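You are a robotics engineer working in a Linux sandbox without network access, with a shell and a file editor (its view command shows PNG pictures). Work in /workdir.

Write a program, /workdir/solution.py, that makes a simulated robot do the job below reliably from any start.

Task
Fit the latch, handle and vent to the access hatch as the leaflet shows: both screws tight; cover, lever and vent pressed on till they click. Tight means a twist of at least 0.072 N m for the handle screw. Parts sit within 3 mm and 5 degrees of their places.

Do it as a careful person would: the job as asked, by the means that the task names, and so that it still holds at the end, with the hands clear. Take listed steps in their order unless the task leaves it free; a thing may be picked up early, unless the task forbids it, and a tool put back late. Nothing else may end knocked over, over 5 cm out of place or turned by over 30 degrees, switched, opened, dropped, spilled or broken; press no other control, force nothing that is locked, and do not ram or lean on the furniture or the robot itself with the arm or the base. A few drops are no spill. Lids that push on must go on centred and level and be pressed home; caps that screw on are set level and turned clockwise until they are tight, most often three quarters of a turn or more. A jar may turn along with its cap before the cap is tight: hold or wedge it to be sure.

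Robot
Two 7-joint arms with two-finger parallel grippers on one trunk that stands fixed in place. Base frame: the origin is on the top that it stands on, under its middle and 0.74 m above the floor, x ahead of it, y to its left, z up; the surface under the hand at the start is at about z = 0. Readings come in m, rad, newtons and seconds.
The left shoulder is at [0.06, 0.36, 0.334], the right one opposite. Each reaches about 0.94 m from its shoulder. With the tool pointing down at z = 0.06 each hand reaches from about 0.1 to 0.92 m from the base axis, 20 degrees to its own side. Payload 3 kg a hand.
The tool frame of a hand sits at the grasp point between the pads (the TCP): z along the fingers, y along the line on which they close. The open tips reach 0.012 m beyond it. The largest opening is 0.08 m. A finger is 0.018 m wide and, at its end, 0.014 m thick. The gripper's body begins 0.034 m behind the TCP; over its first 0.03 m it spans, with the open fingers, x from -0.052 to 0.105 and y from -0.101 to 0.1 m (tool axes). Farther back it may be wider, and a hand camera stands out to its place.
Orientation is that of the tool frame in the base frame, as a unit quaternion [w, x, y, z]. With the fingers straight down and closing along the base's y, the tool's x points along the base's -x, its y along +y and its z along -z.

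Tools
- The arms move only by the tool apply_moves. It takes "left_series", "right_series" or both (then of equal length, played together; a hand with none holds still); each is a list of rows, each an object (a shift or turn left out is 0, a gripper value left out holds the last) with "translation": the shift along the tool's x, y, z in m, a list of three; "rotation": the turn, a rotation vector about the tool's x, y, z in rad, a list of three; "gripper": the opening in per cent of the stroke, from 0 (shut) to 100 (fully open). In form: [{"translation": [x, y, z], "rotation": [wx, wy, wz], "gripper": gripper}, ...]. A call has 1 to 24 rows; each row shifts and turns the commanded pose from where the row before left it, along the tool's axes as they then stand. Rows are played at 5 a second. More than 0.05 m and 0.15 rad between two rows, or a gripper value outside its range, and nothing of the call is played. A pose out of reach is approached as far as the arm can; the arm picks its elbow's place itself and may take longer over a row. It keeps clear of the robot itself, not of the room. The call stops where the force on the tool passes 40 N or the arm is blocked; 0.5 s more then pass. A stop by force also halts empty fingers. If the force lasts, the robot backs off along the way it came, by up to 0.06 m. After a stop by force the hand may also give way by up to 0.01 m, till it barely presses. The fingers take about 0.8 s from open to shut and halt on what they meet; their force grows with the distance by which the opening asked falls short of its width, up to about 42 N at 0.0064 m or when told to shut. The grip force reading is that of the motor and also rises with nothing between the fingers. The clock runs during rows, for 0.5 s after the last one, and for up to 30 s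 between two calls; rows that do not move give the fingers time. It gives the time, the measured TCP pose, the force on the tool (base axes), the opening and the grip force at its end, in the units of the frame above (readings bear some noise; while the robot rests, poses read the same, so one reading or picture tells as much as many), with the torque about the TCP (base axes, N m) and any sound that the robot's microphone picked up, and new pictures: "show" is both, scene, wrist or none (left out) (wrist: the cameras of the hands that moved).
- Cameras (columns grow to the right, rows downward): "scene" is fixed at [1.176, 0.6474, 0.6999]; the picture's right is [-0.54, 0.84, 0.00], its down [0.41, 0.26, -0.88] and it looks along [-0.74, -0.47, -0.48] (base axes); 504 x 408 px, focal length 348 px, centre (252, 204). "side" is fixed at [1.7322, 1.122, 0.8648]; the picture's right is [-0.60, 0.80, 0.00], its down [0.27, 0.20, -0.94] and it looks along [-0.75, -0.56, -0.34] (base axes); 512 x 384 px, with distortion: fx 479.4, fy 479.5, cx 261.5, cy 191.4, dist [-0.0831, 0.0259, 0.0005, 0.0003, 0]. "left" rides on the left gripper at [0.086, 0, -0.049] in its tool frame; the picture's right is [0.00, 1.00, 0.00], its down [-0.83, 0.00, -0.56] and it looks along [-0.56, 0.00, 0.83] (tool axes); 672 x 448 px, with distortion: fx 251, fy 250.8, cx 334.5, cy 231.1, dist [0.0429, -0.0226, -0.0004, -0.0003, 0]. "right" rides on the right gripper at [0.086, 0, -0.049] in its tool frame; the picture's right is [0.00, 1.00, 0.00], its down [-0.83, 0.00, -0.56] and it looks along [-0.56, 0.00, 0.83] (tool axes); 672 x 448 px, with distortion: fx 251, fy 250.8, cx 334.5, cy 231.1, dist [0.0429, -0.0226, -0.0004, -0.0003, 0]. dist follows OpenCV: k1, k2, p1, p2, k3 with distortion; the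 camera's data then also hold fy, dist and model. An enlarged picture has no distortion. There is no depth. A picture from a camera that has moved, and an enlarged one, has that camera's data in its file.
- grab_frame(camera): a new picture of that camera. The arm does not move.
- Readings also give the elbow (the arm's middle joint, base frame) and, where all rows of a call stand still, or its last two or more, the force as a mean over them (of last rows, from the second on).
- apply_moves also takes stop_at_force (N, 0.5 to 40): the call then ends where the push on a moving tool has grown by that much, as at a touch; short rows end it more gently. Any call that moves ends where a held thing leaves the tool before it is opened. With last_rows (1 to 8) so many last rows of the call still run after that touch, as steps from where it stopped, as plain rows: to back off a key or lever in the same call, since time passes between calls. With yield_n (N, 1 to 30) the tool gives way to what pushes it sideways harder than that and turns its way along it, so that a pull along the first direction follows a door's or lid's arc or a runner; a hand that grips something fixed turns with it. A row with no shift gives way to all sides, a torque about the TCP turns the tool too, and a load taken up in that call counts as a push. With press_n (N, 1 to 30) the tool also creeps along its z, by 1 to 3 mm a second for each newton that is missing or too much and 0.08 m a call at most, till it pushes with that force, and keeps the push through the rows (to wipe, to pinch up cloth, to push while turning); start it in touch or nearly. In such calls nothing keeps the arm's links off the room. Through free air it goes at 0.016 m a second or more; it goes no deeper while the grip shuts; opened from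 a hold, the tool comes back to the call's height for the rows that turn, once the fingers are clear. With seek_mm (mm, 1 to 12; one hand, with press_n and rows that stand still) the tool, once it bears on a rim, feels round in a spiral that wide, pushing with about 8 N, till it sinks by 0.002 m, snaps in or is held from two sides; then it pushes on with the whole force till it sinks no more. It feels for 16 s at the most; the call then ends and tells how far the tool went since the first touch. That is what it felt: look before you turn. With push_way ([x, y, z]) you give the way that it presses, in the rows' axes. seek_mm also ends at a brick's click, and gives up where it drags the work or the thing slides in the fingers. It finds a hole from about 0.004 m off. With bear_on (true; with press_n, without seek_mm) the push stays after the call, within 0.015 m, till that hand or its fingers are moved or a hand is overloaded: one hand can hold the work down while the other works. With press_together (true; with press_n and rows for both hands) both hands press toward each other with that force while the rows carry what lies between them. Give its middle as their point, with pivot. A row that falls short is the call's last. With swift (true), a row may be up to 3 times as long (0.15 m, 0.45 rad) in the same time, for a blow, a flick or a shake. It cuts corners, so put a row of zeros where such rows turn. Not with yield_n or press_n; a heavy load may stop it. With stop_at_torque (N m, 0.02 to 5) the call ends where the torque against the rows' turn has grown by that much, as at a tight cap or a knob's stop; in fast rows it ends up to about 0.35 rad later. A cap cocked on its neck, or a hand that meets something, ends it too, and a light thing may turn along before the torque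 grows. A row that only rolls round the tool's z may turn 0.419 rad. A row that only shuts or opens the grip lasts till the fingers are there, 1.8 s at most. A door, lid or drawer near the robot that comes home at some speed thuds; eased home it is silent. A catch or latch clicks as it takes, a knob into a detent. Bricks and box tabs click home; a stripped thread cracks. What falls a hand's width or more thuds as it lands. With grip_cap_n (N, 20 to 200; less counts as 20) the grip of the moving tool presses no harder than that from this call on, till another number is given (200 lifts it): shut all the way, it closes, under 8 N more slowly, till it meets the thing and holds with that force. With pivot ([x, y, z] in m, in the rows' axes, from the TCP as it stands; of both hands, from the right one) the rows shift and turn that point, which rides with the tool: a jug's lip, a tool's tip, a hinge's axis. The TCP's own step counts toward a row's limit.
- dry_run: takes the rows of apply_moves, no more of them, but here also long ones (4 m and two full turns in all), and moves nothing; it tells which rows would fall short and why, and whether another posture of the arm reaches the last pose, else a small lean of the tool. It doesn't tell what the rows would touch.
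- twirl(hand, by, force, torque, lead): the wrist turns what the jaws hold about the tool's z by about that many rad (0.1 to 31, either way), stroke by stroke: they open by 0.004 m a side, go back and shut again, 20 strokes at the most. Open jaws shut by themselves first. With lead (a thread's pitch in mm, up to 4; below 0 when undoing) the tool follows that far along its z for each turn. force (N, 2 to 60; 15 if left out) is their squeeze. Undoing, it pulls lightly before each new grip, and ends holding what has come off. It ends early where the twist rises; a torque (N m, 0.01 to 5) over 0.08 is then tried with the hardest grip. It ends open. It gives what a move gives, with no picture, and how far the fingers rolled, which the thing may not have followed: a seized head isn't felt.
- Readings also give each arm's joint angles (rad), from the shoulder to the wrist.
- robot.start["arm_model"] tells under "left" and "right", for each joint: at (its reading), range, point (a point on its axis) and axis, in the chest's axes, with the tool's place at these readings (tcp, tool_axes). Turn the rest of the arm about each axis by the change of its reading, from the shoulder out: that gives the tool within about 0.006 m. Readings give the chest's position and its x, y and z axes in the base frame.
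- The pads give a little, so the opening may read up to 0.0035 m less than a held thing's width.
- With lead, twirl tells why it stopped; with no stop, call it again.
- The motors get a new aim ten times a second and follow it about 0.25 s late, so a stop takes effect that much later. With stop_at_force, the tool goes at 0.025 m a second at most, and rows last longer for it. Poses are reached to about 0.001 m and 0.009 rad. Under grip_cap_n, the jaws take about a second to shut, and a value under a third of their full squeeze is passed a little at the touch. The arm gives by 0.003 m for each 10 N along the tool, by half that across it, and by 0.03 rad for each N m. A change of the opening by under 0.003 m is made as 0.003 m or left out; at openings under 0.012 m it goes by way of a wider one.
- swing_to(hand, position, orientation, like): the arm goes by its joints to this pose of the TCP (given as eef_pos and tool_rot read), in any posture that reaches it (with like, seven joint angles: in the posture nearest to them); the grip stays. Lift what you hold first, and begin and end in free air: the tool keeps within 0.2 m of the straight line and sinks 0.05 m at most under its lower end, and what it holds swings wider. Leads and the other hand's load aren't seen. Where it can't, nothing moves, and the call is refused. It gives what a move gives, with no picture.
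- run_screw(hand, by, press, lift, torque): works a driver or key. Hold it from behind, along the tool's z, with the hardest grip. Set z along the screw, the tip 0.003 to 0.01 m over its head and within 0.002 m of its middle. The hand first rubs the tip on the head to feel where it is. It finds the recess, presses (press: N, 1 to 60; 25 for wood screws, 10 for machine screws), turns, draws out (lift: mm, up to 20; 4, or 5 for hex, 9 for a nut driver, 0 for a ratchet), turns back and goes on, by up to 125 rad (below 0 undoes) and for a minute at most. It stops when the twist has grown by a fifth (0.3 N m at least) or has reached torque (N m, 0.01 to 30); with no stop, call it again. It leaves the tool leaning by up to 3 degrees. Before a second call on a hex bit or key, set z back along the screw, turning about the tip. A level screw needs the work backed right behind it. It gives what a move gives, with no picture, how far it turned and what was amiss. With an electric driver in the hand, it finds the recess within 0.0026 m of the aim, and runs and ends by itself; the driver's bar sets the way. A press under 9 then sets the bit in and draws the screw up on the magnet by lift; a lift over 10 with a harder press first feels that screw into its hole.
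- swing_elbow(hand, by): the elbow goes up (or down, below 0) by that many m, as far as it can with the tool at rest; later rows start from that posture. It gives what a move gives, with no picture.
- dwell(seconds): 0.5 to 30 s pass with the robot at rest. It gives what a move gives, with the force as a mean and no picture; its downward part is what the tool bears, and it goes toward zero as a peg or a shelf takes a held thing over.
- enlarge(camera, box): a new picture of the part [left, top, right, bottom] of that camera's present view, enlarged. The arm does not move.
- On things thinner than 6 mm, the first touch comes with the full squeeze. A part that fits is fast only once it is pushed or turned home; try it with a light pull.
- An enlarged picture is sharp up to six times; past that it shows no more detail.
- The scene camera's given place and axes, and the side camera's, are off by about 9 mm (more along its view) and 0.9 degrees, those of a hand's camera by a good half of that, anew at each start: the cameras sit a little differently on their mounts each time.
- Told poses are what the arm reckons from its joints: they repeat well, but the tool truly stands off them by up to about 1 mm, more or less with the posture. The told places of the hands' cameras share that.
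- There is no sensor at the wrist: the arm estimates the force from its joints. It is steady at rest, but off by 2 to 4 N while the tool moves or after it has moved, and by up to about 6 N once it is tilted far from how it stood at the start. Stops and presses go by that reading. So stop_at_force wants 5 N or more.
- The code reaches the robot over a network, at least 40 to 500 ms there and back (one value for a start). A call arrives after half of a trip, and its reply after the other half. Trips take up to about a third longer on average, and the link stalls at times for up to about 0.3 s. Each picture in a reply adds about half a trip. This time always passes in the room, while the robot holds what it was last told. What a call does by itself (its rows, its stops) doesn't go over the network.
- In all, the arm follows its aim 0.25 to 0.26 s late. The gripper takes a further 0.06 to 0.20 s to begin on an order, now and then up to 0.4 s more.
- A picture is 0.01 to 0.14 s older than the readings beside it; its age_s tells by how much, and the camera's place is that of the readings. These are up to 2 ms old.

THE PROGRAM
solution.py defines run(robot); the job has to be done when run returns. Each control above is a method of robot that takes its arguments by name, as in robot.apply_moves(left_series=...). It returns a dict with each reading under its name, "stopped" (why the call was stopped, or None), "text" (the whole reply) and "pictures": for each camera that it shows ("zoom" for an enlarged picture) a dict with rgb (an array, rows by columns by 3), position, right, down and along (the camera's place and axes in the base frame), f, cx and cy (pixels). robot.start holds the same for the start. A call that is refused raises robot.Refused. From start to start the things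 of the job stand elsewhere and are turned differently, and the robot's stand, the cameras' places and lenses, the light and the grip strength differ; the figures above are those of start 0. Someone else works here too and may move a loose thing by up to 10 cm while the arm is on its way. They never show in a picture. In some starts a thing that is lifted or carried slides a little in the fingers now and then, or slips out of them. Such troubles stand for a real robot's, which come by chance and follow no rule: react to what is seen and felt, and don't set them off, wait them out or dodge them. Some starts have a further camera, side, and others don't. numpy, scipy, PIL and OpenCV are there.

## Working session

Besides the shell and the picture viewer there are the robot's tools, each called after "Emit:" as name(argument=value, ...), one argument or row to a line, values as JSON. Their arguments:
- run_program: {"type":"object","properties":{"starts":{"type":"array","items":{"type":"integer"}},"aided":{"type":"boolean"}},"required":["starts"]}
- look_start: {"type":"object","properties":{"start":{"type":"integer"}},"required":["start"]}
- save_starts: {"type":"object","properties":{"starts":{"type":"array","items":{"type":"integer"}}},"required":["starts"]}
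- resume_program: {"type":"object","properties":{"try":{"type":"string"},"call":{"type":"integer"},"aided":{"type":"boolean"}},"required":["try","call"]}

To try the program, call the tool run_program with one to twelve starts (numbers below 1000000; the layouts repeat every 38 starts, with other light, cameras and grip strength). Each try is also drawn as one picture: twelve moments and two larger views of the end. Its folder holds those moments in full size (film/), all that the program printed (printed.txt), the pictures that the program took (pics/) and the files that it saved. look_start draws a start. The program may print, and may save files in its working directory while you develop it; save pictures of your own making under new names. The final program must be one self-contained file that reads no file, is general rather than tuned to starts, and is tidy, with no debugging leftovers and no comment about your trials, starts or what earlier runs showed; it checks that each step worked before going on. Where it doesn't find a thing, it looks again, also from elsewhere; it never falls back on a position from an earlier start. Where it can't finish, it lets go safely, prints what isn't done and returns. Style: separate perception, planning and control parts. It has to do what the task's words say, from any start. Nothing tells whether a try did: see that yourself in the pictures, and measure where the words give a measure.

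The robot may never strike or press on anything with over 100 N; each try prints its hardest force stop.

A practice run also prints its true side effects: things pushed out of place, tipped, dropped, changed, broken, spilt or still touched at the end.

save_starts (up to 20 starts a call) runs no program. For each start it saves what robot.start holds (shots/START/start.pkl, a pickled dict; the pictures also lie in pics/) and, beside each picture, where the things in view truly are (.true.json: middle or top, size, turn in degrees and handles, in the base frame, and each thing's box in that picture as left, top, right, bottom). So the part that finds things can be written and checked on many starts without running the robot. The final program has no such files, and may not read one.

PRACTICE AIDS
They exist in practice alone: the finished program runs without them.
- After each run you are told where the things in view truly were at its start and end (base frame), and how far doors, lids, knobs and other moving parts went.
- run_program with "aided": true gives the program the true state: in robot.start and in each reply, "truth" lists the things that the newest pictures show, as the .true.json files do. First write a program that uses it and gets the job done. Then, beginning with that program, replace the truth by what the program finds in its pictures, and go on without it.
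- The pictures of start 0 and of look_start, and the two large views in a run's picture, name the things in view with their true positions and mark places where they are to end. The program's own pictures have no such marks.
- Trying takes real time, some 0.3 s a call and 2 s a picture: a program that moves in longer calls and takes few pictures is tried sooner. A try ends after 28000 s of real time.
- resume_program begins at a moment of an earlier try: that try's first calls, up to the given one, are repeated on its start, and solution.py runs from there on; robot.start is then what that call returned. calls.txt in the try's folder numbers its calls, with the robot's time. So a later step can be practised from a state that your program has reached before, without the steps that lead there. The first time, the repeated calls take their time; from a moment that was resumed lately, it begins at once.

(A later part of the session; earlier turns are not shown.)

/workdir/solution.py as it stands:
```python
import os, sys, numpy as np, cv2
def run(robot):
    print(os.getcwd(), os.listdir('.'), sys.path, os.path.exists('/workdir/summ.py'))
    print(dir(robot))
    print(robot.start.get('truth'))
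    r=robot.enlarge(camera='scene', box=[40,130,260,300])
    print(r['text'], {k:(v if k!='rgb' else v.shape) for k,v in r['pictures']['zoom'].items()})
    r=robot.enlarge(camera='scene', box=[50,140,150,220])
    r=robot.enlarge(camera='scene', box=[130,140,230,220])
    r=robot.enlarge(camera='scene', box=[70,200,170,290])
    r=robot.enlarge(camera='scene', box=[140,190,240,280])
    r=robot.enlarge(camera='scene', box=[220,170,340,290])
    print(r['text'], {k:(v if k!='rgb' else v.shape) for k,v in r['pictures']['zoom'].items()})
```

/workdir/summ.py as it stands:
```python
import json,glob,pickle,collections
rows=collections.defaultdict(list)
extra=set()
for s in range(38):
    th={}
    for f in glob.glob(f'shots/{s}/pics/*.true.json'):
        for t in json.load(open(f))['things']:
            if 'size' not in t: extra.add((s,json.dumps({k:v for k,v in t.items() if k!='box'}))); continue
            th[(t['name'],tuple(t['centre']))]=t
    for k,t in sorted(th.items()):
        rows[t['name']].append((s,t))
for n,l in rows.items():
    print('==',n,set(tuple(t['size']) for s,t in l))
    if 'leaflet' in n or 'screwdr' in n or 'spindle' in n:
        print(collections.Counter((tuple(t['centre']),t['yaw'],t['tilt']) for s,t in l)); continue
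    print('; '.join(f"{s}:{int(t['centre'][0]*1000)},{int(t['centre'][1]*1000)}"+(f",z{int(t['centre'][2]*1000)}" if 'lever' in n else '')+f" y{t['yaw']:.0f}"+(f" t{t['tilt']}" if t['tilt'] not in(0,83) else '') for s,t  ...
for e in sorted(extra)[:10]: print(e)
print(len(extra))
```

View /workdir/pics/m.png

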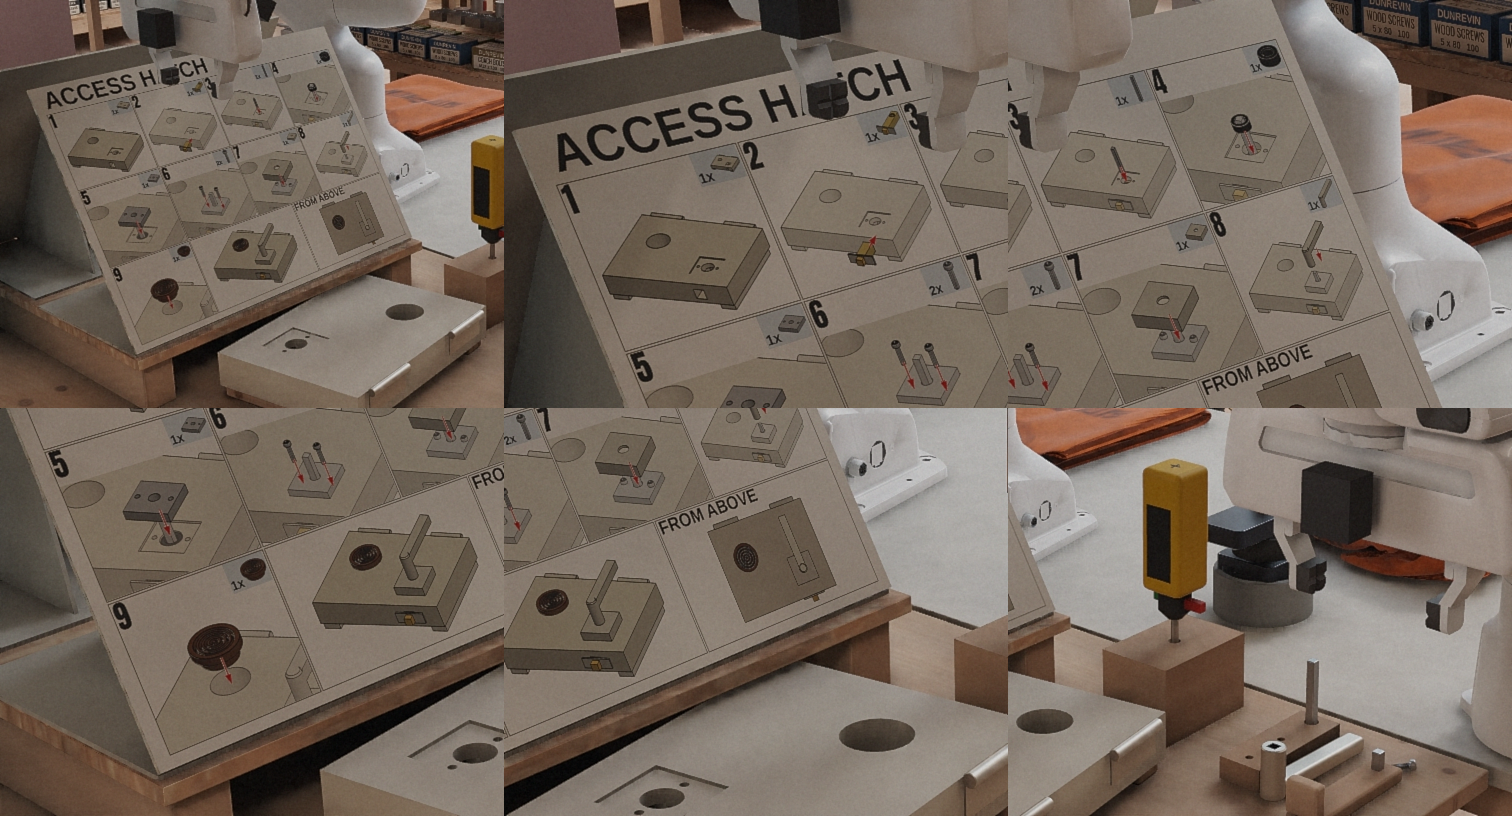

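```bash
mkdir -p /workdir/dev; cd /workdir; cat > dev/base.py <<'E'
import numpy as np, cv2, json, pickle, os, time
from scipy.spatial.transform import Rotation as Rot
np.set_printoptions(precision=4, suppress=True, linewidth=160)
def quat2R(q): return Rot.from_quat([q[1],q[2],q[3],q[0]]).as_matrix()
def R2quat(R):
    q=Rot.from_matrix(R).as_quat(); return [float(q[3]),float(q[0]),float(q[1]),float(q[2])]
def expR(w): return Rot.from_rotvec(np.asarray(w,float)).as_matrix()
def logR(R): return Rot.from_matrix(R).as_rotvec()
def Rz(a): return expR([0,0,a])
def Ry(a): return expR([0,a,0])
def Rx(a): return expR([a,0,0])
DOWN=np.diag([-1.,1,-1])
def down(yaw=0,pitch=0): return Rz(np.radians(yaw))@Ry(np.radians(pitch))@DOWN
CAMP=np.array([0.086,0,-0.049]); a_=np.radians(34.15)
CAMR=np.array([[0,1,0],[-np.cos(a_),0,-np.sin(a_)],[-np.sin(a_),0,np.cos(a_)]]).T
class Dev:
    def __init__(s,robot):
        s.robot=robot; s.r=dict(robot.start); s.log=[]
    def call(s,name,**k):
        t=time.time()
        r=getattr(s.robot,name)(**k)
        s.r.update({a:b for a,b in r.items()})
        s.dt=time.time()-t
        return r
    def pose(s,h): return np.array(s.r[h+'_eef_pos']),quat2R(s.r[h+'_tool_rot'])
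    def q(s,h): return np.array(s.r[h+'_joint angles'])
    def truth(s,n): return [t for t in s.r['truth'] if t['name'].startswith(n)]
    def move(s,h,p=None,R=None,g=None,step=.04,turn=.14,verbose=True,**k):
        p0,R0=s.pose(h)
        p=p0 if p is None else np.array(p,float); R=R0 if R is None else R
        w=logR(R0.T@R); n=max(1,int(np.ceil(max(np.linalg.norm(p-p0)/step,np.linalg.norm(w)/turn))))
        rows=[]
        for i in range(n):
            Ri=R0@expR(w*i/n)
            row={'translation':(Ri.T@(p-p0)/n).tolist(),'rotation':(w/n).tolist()}
            if g is not None: row['gripper']=g
            rows.append(row)
        for i in range(0,n,24):
            r=s.call('apply_moves',**{h+'_series':rows[i:i+24]},**k)
            if r['stopped']: break
        p1,R1=s.pose(h)
        if verbose: print('move',h,p1,'err',(p1-p)*1000,np.degrees(logR(R1@R.T)).round(2),'F',s.r[h+'_wrist_force'],'gap',s.r[h+'_finger_gap'],'q',s.q(h),'t',s.r['t'],'real %.1f'%s.dt,r['stopped'] or '')
        return r
    def grip(s,h,g,**k):
        r=s.call('apply_moves',**{h+'_series':[{'gripper':g}]},**k)
        print('grip',g,'gap',s.r[h+'_finger_gap'],'force',s.r[h+'_grasp_force'],'F',s.r[h+'_wrist_force'],r['stopped'] or '')
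        return r
    def campose(s,target,dist,yaw,pitch):
        R=down(yaw,pitch); c=np.array(target)-dist*(R@CAMR)[:,2]
        return c-R@CAMP,R
    def px(s,h,X):
        p,R=s.pose(h); x=(R@CAMR).T@(np.array(X)-p-R@CAMP)
        return np.array([334.5+251*x[0]/x[2],231.1+251*x[1]/x[2]]),x[2]
    def zoom(s,h,X,size,tag=None):
        (u,v),z=s.px(h,X); hh=max(size/2/z*251,448/12); w=hh*1.5
        u=np.clip(u,w,672-w); v=np.clip(v,hh,448-hh)
        r=s.call('enlarge',camera=h,box=[float(u-w),float(v-hh),float(u+w),float(v+hh)])
        pic=r['pictures']['zoom']
        if tag: s.save(tag,pic,h)
        return pic
    def frame(s,h,tag=None):
        r=s.call('grab_frame',camera=h); pic=r['pictures'][h]
        if tag: s.save(tag,pic,h)
        return pic
    def save(s,tag,pic,h):
        os.makedirs('my',exist_ok=True)
        d=dict(pic); d['truth']=s.r.get('truth')
        if h in('left','right'): d['tcp']=s.pose(h); d['gap']=s.r[h+'_finger_gap']; d['hand']=h
        pickle.dump(d,open(f'my/{tag}.pkl','wb')); cv2.imwrite(f'my/{tag}.png',pic['rgb'][...,::-1])
E
cat > stub.py <<'E'
import sys
sys.path.insert(0,'/workdir/dev')
exec(open('/workdir/dev/exp.py').read())
E
cp stub.py solution.py
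cat > dev/exp.py <<'E'
from base import *
def run(robot):
    d=Dev(robot); h='left'
    T={t['name']:t for t in robot.start['truth']}
    # leaflet close-ups
    d.move(h,[0.45,0.35,0.3],down(0))
    p,R=d.campose([0.528,-0.10,0.2],0.42,-90,-20)
    d.move(h,p,R)
    d.frame(h,'leaf')
    n=np.array([0,0.193,-0.265]); 
    for i in range(3):
        for j in range(4):
            X=np.array([0.528+0.21-0.105*(j+.5),-0.114,0.203])+n*((0.13+0.285*(i+.5))-.5)
            d.zoom(h,X,0.085,f'leaf_{i}{j}')
    print(d.dt)
    print(d.r['text'])
E
cat > mont.py <<'E'
import sys,cv2,numpy as np,glob
# usage: mont.py cols scale files...
cols=int(sys.argv[1]); sc=float(sys.argv[2]); fs=sys.argv[3:]
ims=[]
for f in fs:
    i=cv2.imread(f); i=cv2.resize(i,(int(672*sc),int(448*sc)),interpolation=cv2.INTER_AREA if sc<1 else cv2.INTER_CUBIC)
    cv2.putText(i,f.split('/')[-1][:-4],(4,14),0,0.5,(0,255,0),1); ims.append(i)
while len(ims)%cols: ims.append(np.zeros_like(ims[0]))
cv2.imwrite('/workdir/pics/m.png',np.vstack([np.hstack(ims[i:i+cols]) for i in range(0,len(ims),cols)]))
E
```

```text
(no output)
```

Emit:
run_program(
  starts=[11],
  aided=true,
)

```text
start 11: the program ran to its end; ended at 11 s after 15 calls; force stops 0; side effects: none; picture: runs/004_start11/film.png
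truly, at the start (base frame, m): access hatch middle [0.528, 0.11, 0.029], turned 180.0 degrees; tubular latch middle [0.573, 0.315, 0.009], turned -139.0 degrees; square spindle middle [0.261, 0.212, 0.04], turned 180.0 degrees; spring cassette middle [0.688, 0.207, 0.005], turned -165.0 degrees; inner rose plate middle [0.768, 0.088, 0.005], turned 101.0 degrees; handle screw middle [0.526, 0.232, 0.003], turned -176.0 degrees; handle screw middle [0.461, 0.251, 0.003], turned 163.0 degrees; rose cover middle [0.764, 0.197, 0.008], turned 18.0 degrees; lever handle middle [0.39, 0.339, 0.022], turned 94.0 degrees; round vent middle [0.708, 0.293, 0.011], turned 10.0 degrees; access hatch leaflet middle [0.528, -0.114, 0.203], turned 180.0 degrees; heating manifold leaflet middle [0.522, -0.331, 0.203], turned 0.0 degrees; electric cross screwdriver middle [0.293, 0.091, 0.159], turned 180.0 degrees; way bar (green end pushed in: it drives in; red: o middle [0.293, 0.096, 0.108], slid to 0.005 (shut -0.005, open 0.005); electric cross screwdriver shaft middle [0.293, 0.09, 0.055], turned to -0.0 degrees (shut 0.0, open 360.0)
truly, at the end (base frame, m): access hatch middle [0.528, 0.11, 0.029], turned 180.0 degrees; tubular latch middle [0.573, 0.315, 0.009], turned -139.0 degrees; square spindle middle [0.261, 0.212, 0.04], turned 180.0 degrees; spring cassette middle [0.688, 0.207, 0.005], turned -165.0 degrees; inner rose plate middle [0.768, 0.088, 0.005], turned 101.0 degrees; handle screw middle [0.461, 0.251, 0.003], turned 163.0 degrees; rose cover middle [0.764, 0.197, 0.008], turned 18.0 degrees; lever handle middle [0.39, 0.339, 0.022], turned 94.0 degrees; round vent middle [0.708, 0.293, 0.011], turned 10.0 degrees; access hatch leaflet middle [0.528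, -0.114, 0.203], turned 180.0 degrees; heating manifold leaflet middle [0.522, -0.331, 0.203], turned 0.0 degrees; electric cross screwdriver middle [0.293, 0.091, 0.159], turned 180.0 degrees; way bar (green end pushed in: it drives in; red: o middle [0.293, 0.096, 0.108], slid to 0.005 (shut -0.005, open 0.005); electric cross screwdriver shaft middle [0.293, 0.09, 0.055], turned to -0.0 degrees (shut 0.0, open 360.0)
truly, parts that move: way bar (green end pushed in: it drives in; red: o slides from -5 (shut) to 5 (open) mm: 5 at the start, 5 to 5 on the way, 5 at the end; electric cross screwdriver shaft turns from 0 (shut) to 360 (open) degrees: -0 at the start, -0 to -0 on the way, -0 at the end
move left [0.4496 0.3499 0.2993] err [-0.4 -0.1 -0.7] [0.23 0.   0.11] F [-1.1, 2.1, 0.1] gap 0.08 q [-0.173 -0.454  0.195  2.615  0.098  0.976 -0.052] t 1.5 real 0.9 
move left [0.5281 0.1433 0.4294] err [0.1    0.4403 0.0518] [-0.12  0.05 -0.17] F [-1.9, 2.0, -0.2] gap 0.08 q [ 0.279 -0.215  0.044  2.105  0.374  1.164 -1.384] t 4.7 real 1.8 
0.683178186416626
6.03 times; it has an f, cx and cy of its own
```

```bash
cd /workdir; python3 mont.py 4 0.72 runs/004_start11/my/leaf_*.png
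```

```text
(no output)
```

View /workdir/pics/m.png

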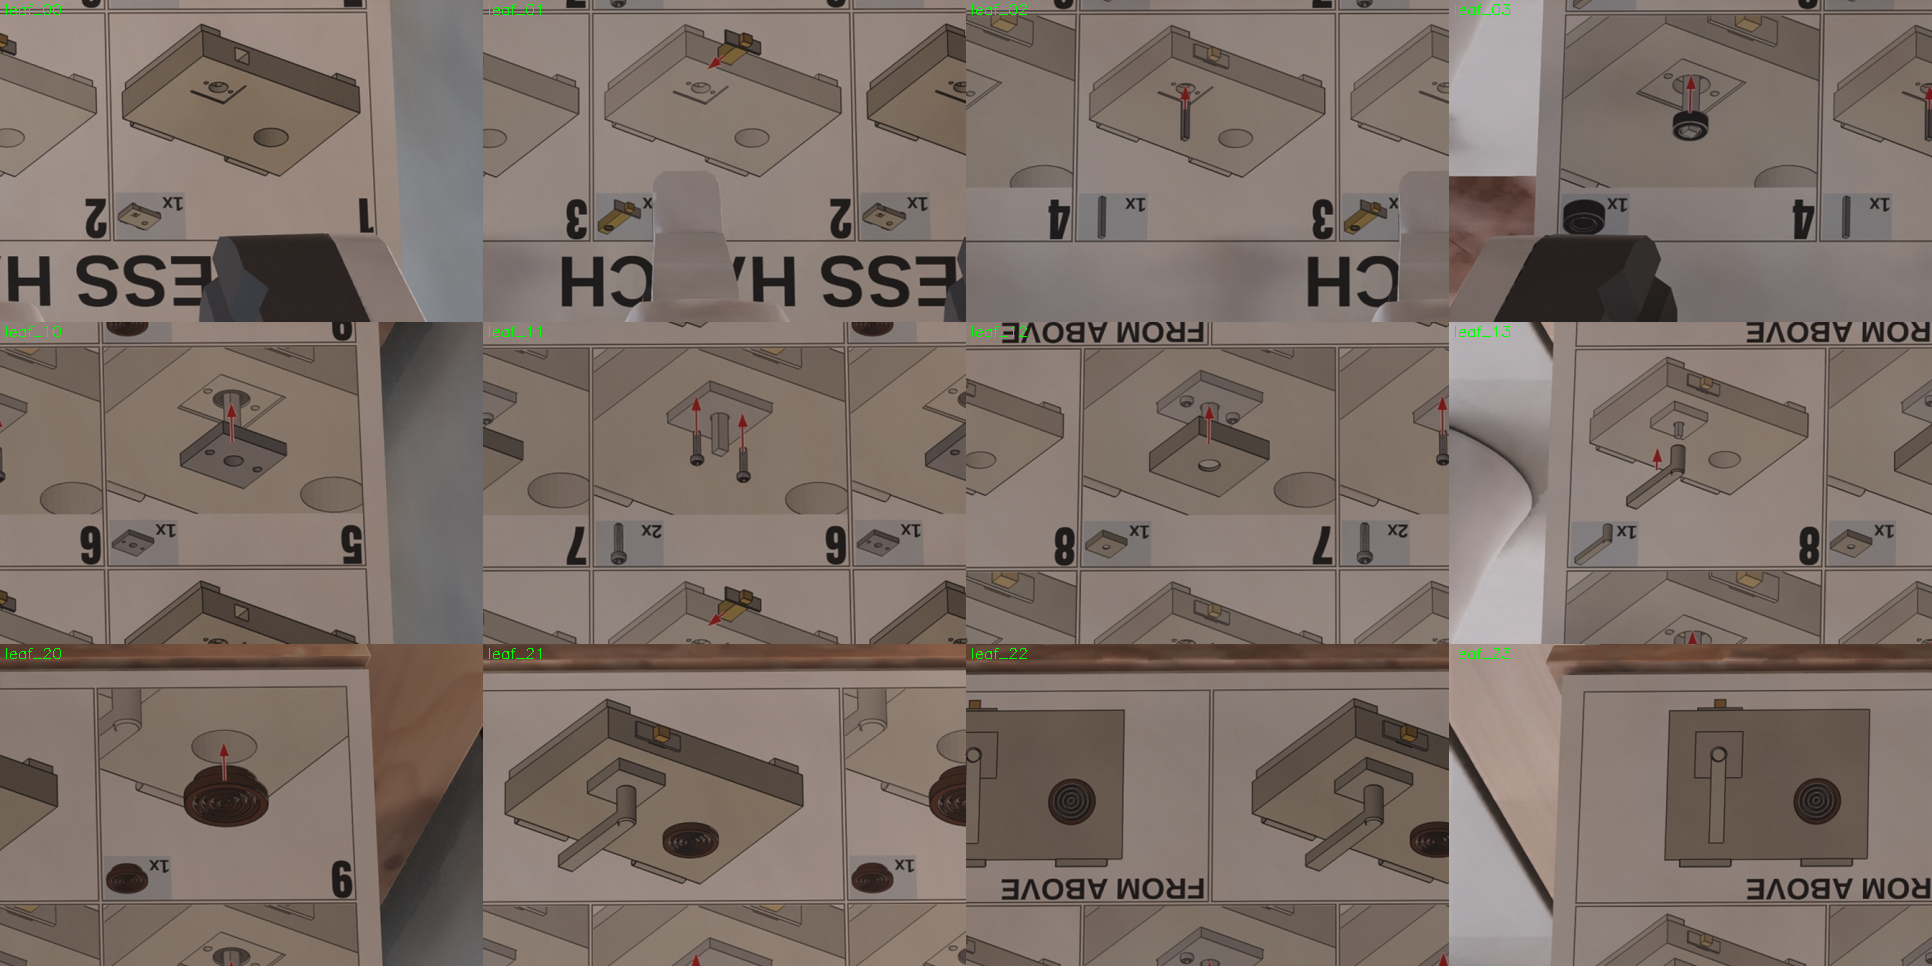

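```bash
cd /workdir; cat > dev/exp.py <<'E'
from base import *
def run(robot):
    d=Dev(robot); h='left'
    T={t['name']:t for t in robot.start['truth']}
    def views(name,X,size,vs,dist=0.2):
        for k,(yaw,pitch) in enumerate(vs):
            p,R=d.campose(X,dist,yaw,pitch)
            p0,_=d.pose(h)
            d.move(h,p,R)
            d.zoom(h,X,size,f'{name}_{k}')
    V=[(0,34),(-60,-10),(60,-10)]
    for n,sz in (('tubular latch',.09),('rose cover',.08),('round vent',.07),('spring cassette',.04),('inner rose plate',.07),('handle screw',.04)):
        views(n.split()[-1],T[n]['centre'],sz,V if n!='inner rose plate' else [(0,34),(-60,-10),(0,-10)],0.24)
    views('hatch',T['access hatch']['centre'],.27,[(0,34),(-90,-15),(-45,-15)],0.33)
    views('recess',[0.452,0.147,0.057],.075,[(0,34),(-90,10),(-45,0)],0.24)
    views('mortise',[0.452,0.204,0.035],.06,[(-90,-25),(-60,-25)],0.25)
    views('lever',[0.33,0.293,0.03],.13,[(-90,-10),(-135,-10),(-180,10)],0.26)
    views('spindle',[0.29,0.212,0.03],.11,[(-90,-10),(-135,-10),(-180,10)],0.3)
    views('driver',[0.293,0.091,0.11],.26,[(-90,-20),(-135,-20)],0.36)
    d.zoom(h,[0.293,0.091,0.09],.08,'driver_2')
E
```

```text
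(no output)
```

Emit:
run_program(
  starts=[12],
  aided=true,
)

```text
start 12: the program ran to its end; ended at 93 s after 69 calls; force stops 0; side effects: none; picture: runs/005_start12/film.png
truly, at the start (base frame, m): access hatch middle [0.517, 0.104, 0.029], turned 177.0 degrees; tubular latch middle [0.525, 0.288, 0.009], turned 40.0 degrees; square spindle middle [0.261, 0.212, 0.04], turned 180.0 degrees; spring cassette middle [0.81, 0.22, 0.005], turned -17.0 degrees; inner rose plate middle [0.737, 0.135, 0.005], turned 3.0 degrees; handle screw middle [0.439, 0.292, 0.003], turned 143.0 degrees; handle screw middle [0.449, 0.242, 0.003], turned 136.0 degrees; rose cover middle [0.661, 0.26, 0.008], turned -94.0 degrees; lever handle middle [0.334, 0.293, 0.034], turned -90.0 degrees; round vent middle [0.792, 0.282, 0.011], turned -180.0 degrees; access hatch leaflet middle [0.528, -0.114, 0.203], turned 180.0 degrees; electric cross screwdriver middle [0.293, 0.091, 0.159], turned 180.0 degrees; heating manifold leaflet middle [0.522, -0.331, 0.203], turned 0.0 degrees
truly, at the end (base frame, m): access hatch middle [0.517, 0.104, 0.029], turned 177.0 degrees; tubular latch middle [0.525, 0.288, 0.009], turned 40.0 degrees; square spindle middle [0.261, 0.212, 0.04], turned 180.0 degrees; spring cassette middle [0.81, 0.22, 0.005], turned -17.0 degrees; inner rose plate middle [0.737, 0.135, 0.005], turned 3.0 degrees; handle screw middle [0.439, 0.292, 0.003], turned 143.0 degrees; handle screw middle [0.449, 0.242, 0.003], turned 136.0 degrees; rose cover middle [0.661, 0.26, 0.008], turned -94.0 degrees; lever handle middle [0.334, 0.293, 0.034], turned -90.0 degrees; round vent middle [0.792, 0.282, 0.011], turned -180.0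 degrees; electric cross screwdriver middle [0.293, 0.091, 0.159], turned 180.0 degrees; access hatch leaflet middle [0.528, -0.114, 0.203], turned 180.0 degrees; way bar (green end pushed in: it drives in; red: o middle [0.293, 0.096, 0.108], slid to 0.005 (shut -0.005, open 0.005); electric cross screwdriver shaft middle [0.293, 0.09, 0.055], turned to -0.0 degrees (shut 0.0, open 360.0); heating manifold leaflet middle [0.522, -0.331, 0.203], turned 0.0 degrees
truly, parts that move: way bar (green end pushed in: it drives in; red: o slides from -5 (shut) to 5 (open) mm: 5 at the start, 5 to 5 on the way, 5 at the end; electric cross screwdriver shaft turns from 0 (shut) to 360 (open) degrees: -0 at the start, -0 to -0 on the way, -0 at the end
.07  0.4 ] F [1.6, 0.4, -1.2] gap 0.0801 q [-0.456 -0.644  0.955  2.836  1.031  0.714 -1.133] t 65.6 real 1.3 
move left [0.4528 0.1782 0.2139] err [-42.4685  31.2      5.6143] [ -9.22 -22.47 -20.61] F [-0.4, 0.0, 0.1] gap 0.0801 q [-1.023 -0.433  1.405  2.426  0.576  1.075 -0.415] t 67.6 real 1.3 
move left [0.4529 0.1776 0.2139] err [0.9    8.5942 1.0947] [-2.43  3.92 60.33] F [-0.9, 0.8, -1.1] gap 0.0801 q [-1.005 -0.415  1.401  2.428  0.529  1.054 -0.508] t 68.9 real 0.9 
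move left [0.4514 0.1781 0.2129] err [33.855 -3.355  6.283] [ 2.19  9.81 14.57] F [-0.9, 0.0, -0.1] gap 0.0801 q [-0.984 -0.421  1.386  2.442  0.538  1.038 -0.52 ] t 70.0 real 0.6 
move left [0.4523 0.3197 0.1562] err [ 0.3    -0.2774  1.0658] [ 0.01  0.14 -0.11] F [0.3, -1.1, -2.9] gap 0.0801 q [-0.754 -0.106  0.759  2.683  0.829  0.724 -2.257] t 72.7 real 1.7 
move left [0.3933 0.3042 0.1551] err [-0.7113 -0.2394 -0.0342] [0.12 0.03 0.31] F [1.9, 0.7, -2.1] gap 0.0801 q [-0.593 -0.401  0.817  2.937  1.36   0.614 -2.025] t 74.4 real 1.1 
move left [0.3303 0.3819 0.1832] err [ 0.3    1.002 -0.033] [-0.14  0.22 -0.26] F [0.3, -1.9, -1.8] gap 0.0801 q [-0.7   -0.723  0.688  3.032  0.798  0.922 -2.293] t 76.3 real 1.3 
move left [0.3928 0.3545 0.1831] err [ 0.6468 -0.6532 -0.133 ] [-0.05 -0.09 -0.15] F [-0.4, -0.2, -0.6] gap 0.0801 q [-0.695 -0.408  0.724  2.806  0.524  0.855 -2.779] t 78.4 real 1.3 
move left [0.36   0.2925 0.2038] err [-0.1883 -0.5    -0.2548] [ 0.32 -0.1   0.26] F [0.4, 0.2, -1.3] gap 0.0801 q [-0.396 -0.833  0.885  3.032  0.88   0.737 -3.47 ] t 80.8 real 1.5 
move left [0.3128 0.3166 0.2094] err [ 22.8    -11.1595  -2.5338] [  5.27  -4.94 -29.19] F [1.9, -0.2, -0.5] gap 0.0801 q [-0.761 -1.368  1.075  3.03   1.138  1.459 -2.759] t 83.6 real 1.9 
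move left [0.3128 0.3167 0.2094] err [-59.0544  22.8456  -2.5338] [ 2.95 -6.54 15.59] F [1.7, -0.2, -0.7] gap 0.0801 q [-0.761 -1.367  1.075  3.03   1.138  1.459 -2.761] t 84.7 real 0.7 
move left [0.3366 0.2123 0.2402] err [ 0.0466  0.3    -0.3539] [ 0.  -0.1 -0. ] F [0.2, 0.5, -2.3] gap 0.0801 q [-0.48  -1.372  1.134  2.916  1.152  1.3   -3.424] t 87.2 real 1.7 
move left [0.2938 0.2852 0.3043] err [ 0.8    -0.0265  0.0917] [-0.12 -0.08  0.01] F [1.9, -0.7, -2.1] gap 0.0801 q [-0.782 -1.374  0.661  2.923  0.929  1.756 -2.196] t 90.5 real 2.3 
move left [0.4303 0.2284 0.3043] err [-0.0389  0.0611  0.0917] [-0.06  0.53 -0.16] F [-1.8, 0.0, -1.5] gap 0.0801 q [-1.011 -0.724  1.063  2.412  0.808  1.546 -2.726] t 92.6 real 1.4
```

```bash
cd /workdir; M=runs/005_start12/my; cut -c1-200 runs/005_start12/printed.txt | head -22; python3 mont.py 3 0.9 $M/latch_?.png $M/cover_?.png $M/vent_?.png; cp pics/m.png pics/m0.png;  python3 mont.py 3 0.9 $M/cassette_?.png $M/plate_?.png $M/screw_?.png
```

```text
move left [0.569  0.289  0.1605] err [0.7315 1.     0.2143] [0.03 0.08 0.11] F [-0.4, -2.0, 0.2] gap 0.0801 q [-0.054  0.476  0.187  1.841 -0.007  1.421  0.145] t 2.8 real 1.4 
move left [0.4878 0.3517 0.1477] err [-0.2164 -0.3575 -0.1827] [ 0.07 -0.24  0.05] F [1.4, -1.2, -1.7] gap 0.0801 q [-0.227 -0.021  0.246  2.683  0.391  0.412 -1.382] t 6.4 real 1.7 
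move left [0.487  0.2233 0.1474] err [-1.0164 -0.6425 -0.4827] [0.15 0.29 0.  ] F [-0.1, 0.3, -0.4] gap 0.0801 q [-0.112  0.051  0.436  2.574 -0.394  0.525  1.712] t 10.3 real 1.8 
move left [0.7045 0.26   0.1598] err [0.2315 0.     0.5143] [-0.07 -0.17 -0.22] F [0.3, -1.1, -0.4] gap 0.0801 q [-0.126  1.014  0.471  0.984 -0.26   1.794  0.272] t 13.4 real 1.4 
move left [0.6244 0.3233 0.1476] err [ 0.3836 -0.7575  0.7173] [-0.04 -0.44  0.06] F [1.5, -1.0, -0.6] gap 0.0801 q [-0.841  0.459  0.864  2.229 -0.372  0.541 -0.78 ] t 16.4 real 1.4 
move left [0.6247 0.1959 0.1467] err [ 0.6836 -0.0425 -0.1827] [-0.07  0.41  0.26] F [-0.7, -0.1, -0.7] gap 0.0801 q [ 0.028  0.386  0.288  2.086 -0.433  0.7    1.681] t 20.3 real 1.8 
move left [0.7739 0.2567 0.1573] err [-61.3685 -25.3     -4.9857] [  6.34 -11.16  16.02] F [-0.5, 0.5, -0.7] gap 0.0801 q [ 0.007  1.244  0.379  0.513 -0.253  1.798  0.501] t 22.9 real 1.4 
move left [0.7548 0.3465 0.1512] err [-0.2164  0.4425  1.3173] [ 0.41 -0.29  0.32] F [0.4, -1.2, -2.1] gap 0.0801 q [-0.614  0.763  0.717  1.682 -0.459  0.799 -0.799] t 26.1 real 1.6 
move left [0.7544 0.2169 0.1498] err [-0.6164 -1.0425 -0.0827] [-0.33  0.01 -0.14] F [1.4, -0.2, 0.5] gap 0.0801 q [ 0.073  0.684  0.194  1.574 -0.37   0.874  1.503] t 30.0 real 2.0 
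move left [0.8034 0.2191 0.1519] err [-49.8685  -0.9     -4.3857] [ 11.31 -19.72  28.23] F [0.0, -0.3, -1.0] gap 0.0801 q [ 0.086  1.281  0.325  0.454 -0.243  1.656  0.756] t 32.4 real 1.1 
move left [0.773  0.2834 0.1456] err [-0.0164 -0.6575  1.7173] [ 0.18 -0.31 -0.2 ] F [-0.1, 0.1, -1.3] gap 0.0801 q [-0.564  0.887  0.812  1.571 -0.609  0.862 -0.654] t 35.7 real 2.1 
move left [0.7741 0.1575 0.1429] err [ 1.0836  1.5575 -0.9827] [0.08 0.35 0.42] F [0.6, -0.8, -0.4] gap 0.0801 q [ 0.093  0.829  0.298  1.354 -0.466  0.998  1.607] t 39.6 real 2.5 
move left [0.7762 0.1448 0.1505] err [-4.0685  9.8    -5.7857] [  9.6  -17.06  24.25] F [0.1, 0.4, -0.4] gap 0.0801 q [ 0.119  1.237  0.452  0.565 -0.309  1.648  0.81 ] t 42.3 real 1.7 
move left [0.6998 0.199  0.1449] err [-0.2164 -0.0575  1.0173] [ 0.27 -0.09  0.14] F [1.0, 0.0, -1.4] gap 0.0801 q [-0.517  0.719  0.813  1.855 -0.578  0.714 -0.482] t 45.7 real 2.2 
move left [0.6628 0.1351 0.1443] err [-0.2328  0.1     0.4173] [-0.1   0.13 -0.12] F [0.6, -0.3, -1.0] gap 0.0801 q [-0.141  0.539  0.522  1.96  -0.559  0.606  0.742] t 48.3 real 1.7 
move left [0.493  0.2422 0.1548] err [0.7315 0.2    0.5143] [-0.07 -0.06 -0.22] F [-0.7, -0.7, 0.2] gap 0.0801 q [-0.627  0.463  0.88   2.119 -0.192  1.309  0.407] t 50.7 real 1.6 
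move left [0.4107 0.3063 0.1425] err [-1.3164  0.2425  0.6173] [0.29 0.18 0.28] F [1.3, -0.2, -1.2] gap 0.0801 q [-0.565 -0.251  0.82   2.882  0.796  0.429 -1.522] t 53.8 real 2.0 
move left [0.4125 0.1773 0.1422] err [ 0.4836 -0.6425  0.3173] [-0.14  0.12 -0.02] F [0.2, -0.4, 0.1] gap 0.0801 q [-0.89  -0.757  1.599  2.662  0.953  0.75   0.941] t 57.7 real 2.6 
move left [0.4325 0.1678 0.1596] err [-127.5328   63.8    -110.6854] [ 19.51 -33.86  48.98] F [1.1, 0.4, -1.2] gap 0.0801 q [-0.97  -0.67   1.56   2.576  0.86   0.84   0.798] t 59.0 real 0.9 
move left [0.5171 0.2572 0.2207] err [ 0.1    -0.6683  0.9252] [ 0.38 -0.19 -0.22] F [0.2, -0.8, -3.4] gap 0.0801 q [-0.688 -0.117  0.853  2.484  0.504  0.757 -1.787] t 63.5 real 2.9 
move left [0.408  0.213  0.2197] err [-0.1986  0.1986 -0.0748] [-0.21 -0.07  0.4 ] F [1.6, 0.4, -1.2] gap 0.0801 q [-0.456 -0.644  0.955  2.836  1.031  0.714 -1.133] t 65.6 real 1.3 
move left [0.4528 0.1782 0.2139] err [-42.4685  31.2      5.6143] [ -9.22 -22.47 -20.61] F [-0.4, 0.0, 0.1] gap 0.0801 q [-1.023 -0.433  1.405  2.426  0.576  1.075 -0.415] t 67.6 real 1.3 
```

View /workdir/pics/m0.png

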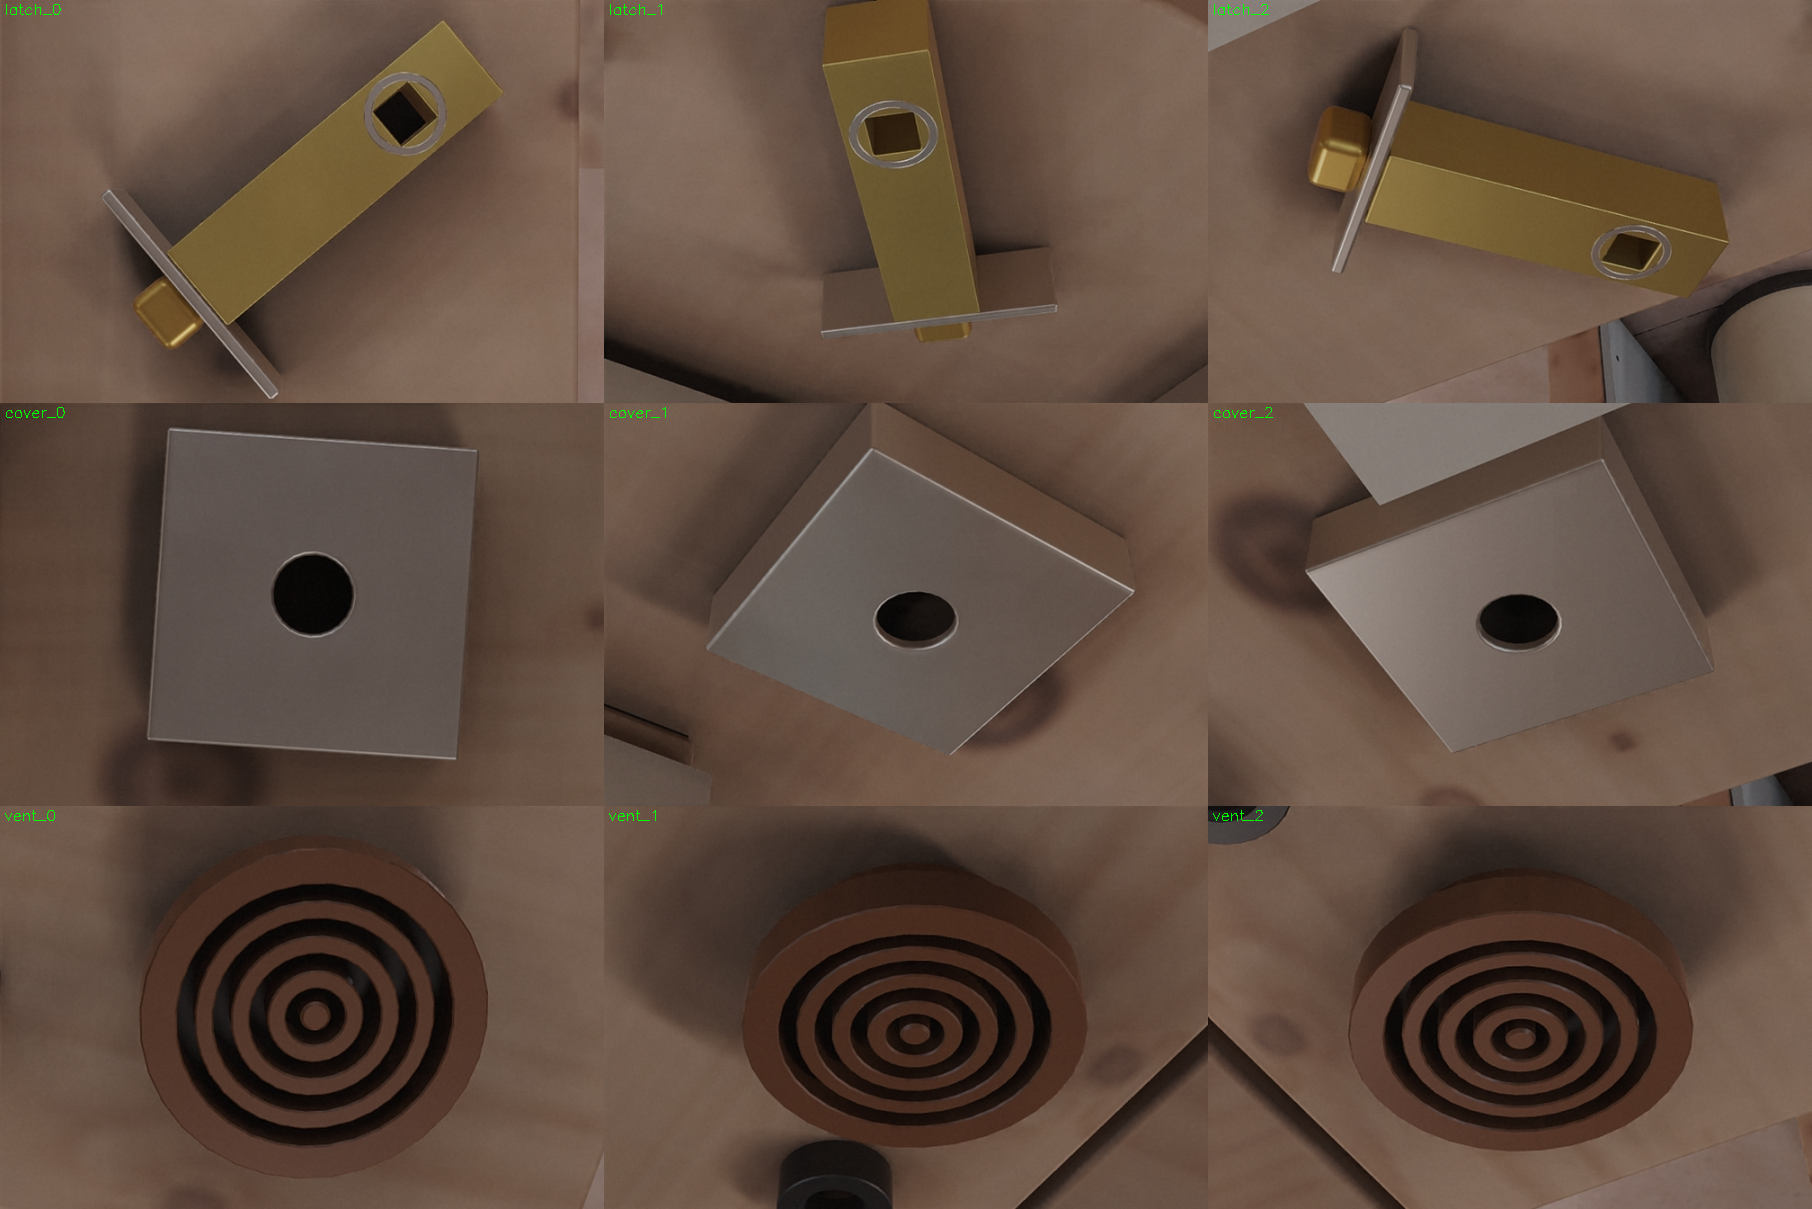

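View /workdir/pics/m.png

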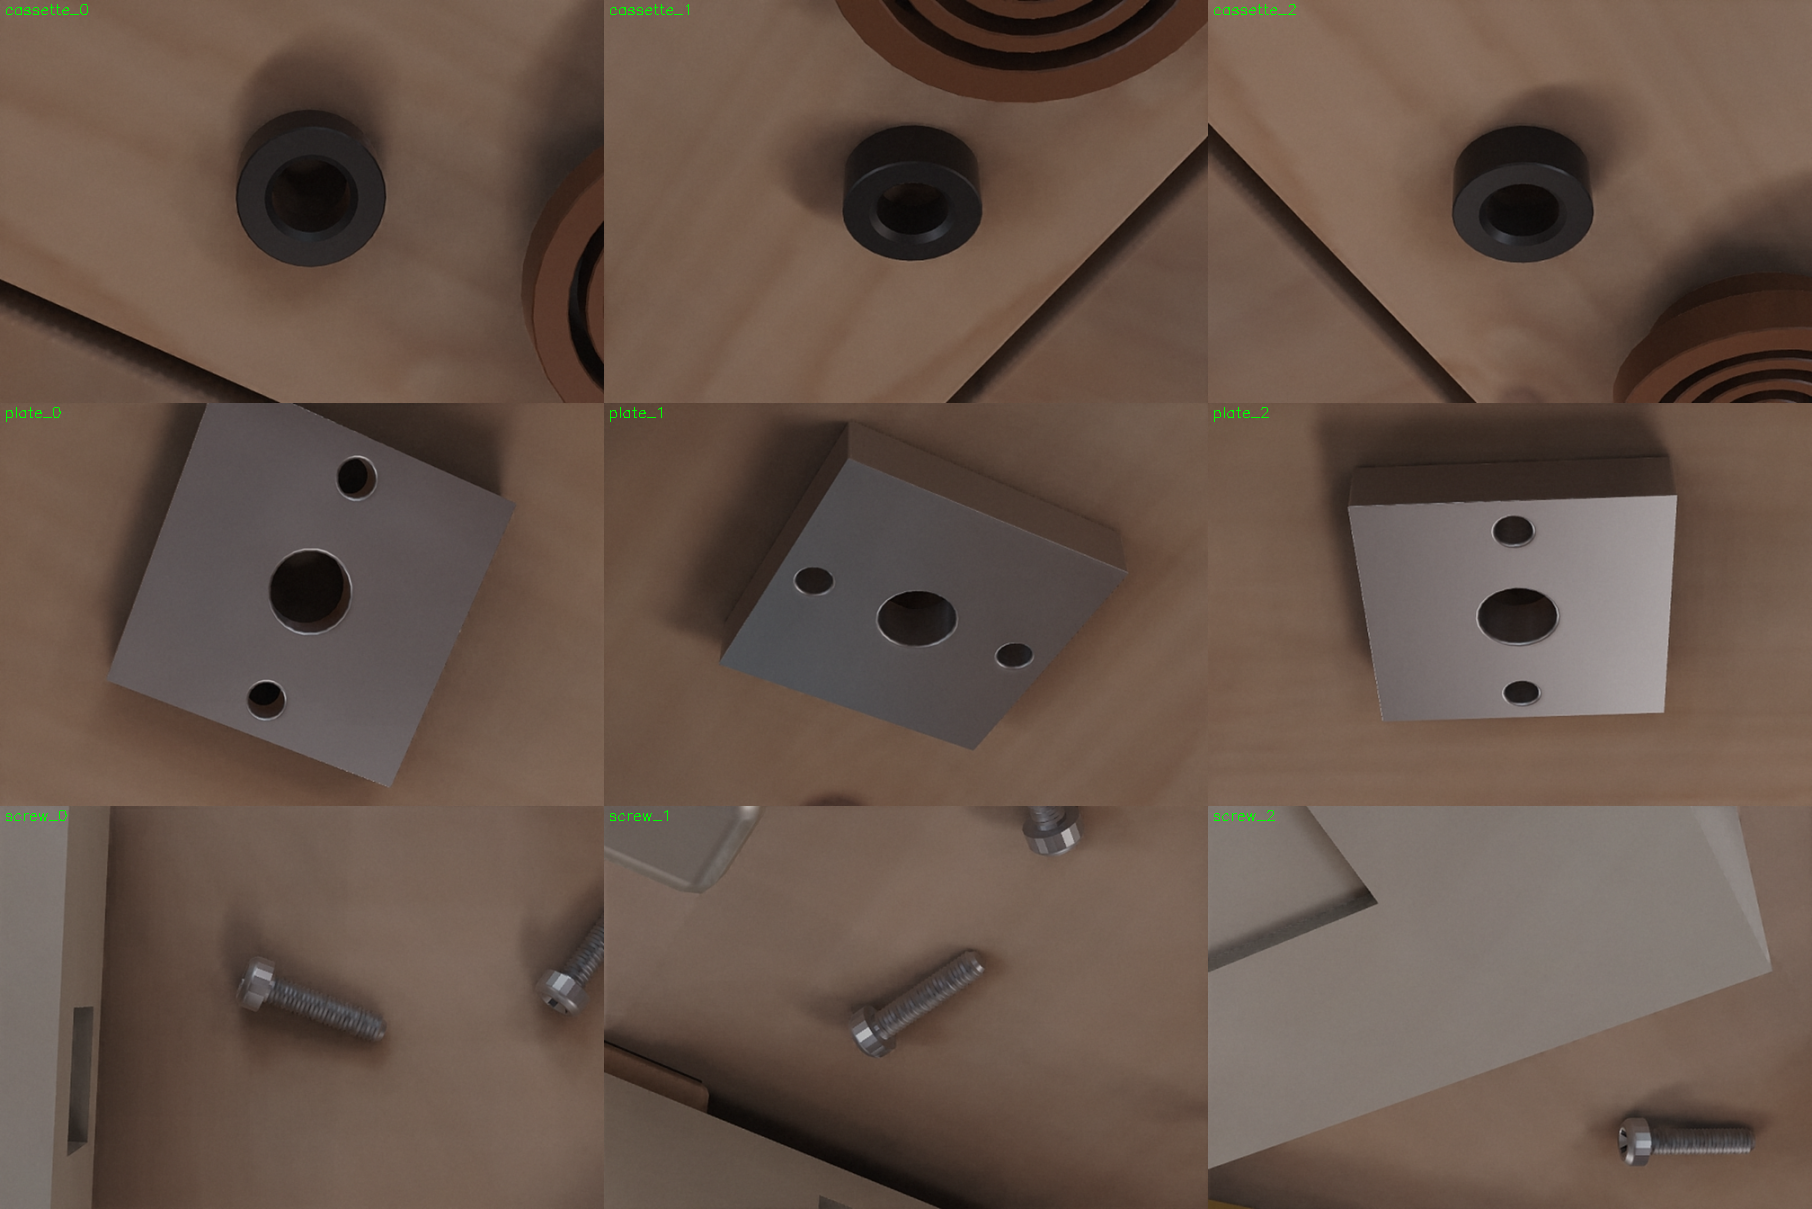

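```bash
cd /workdir; M=runs/005_start12/my; python3 mont.py 3 0.9 $M/hatch_[12].png $M/recess_?.png $M/mortise_?.png $M/driver_[02].png; cp pics/m.png pics/m0.png;  python3 mont.py 3 0.9 $M/lever_?.png $M/spindle_?.png
```

```text
(no output)
```

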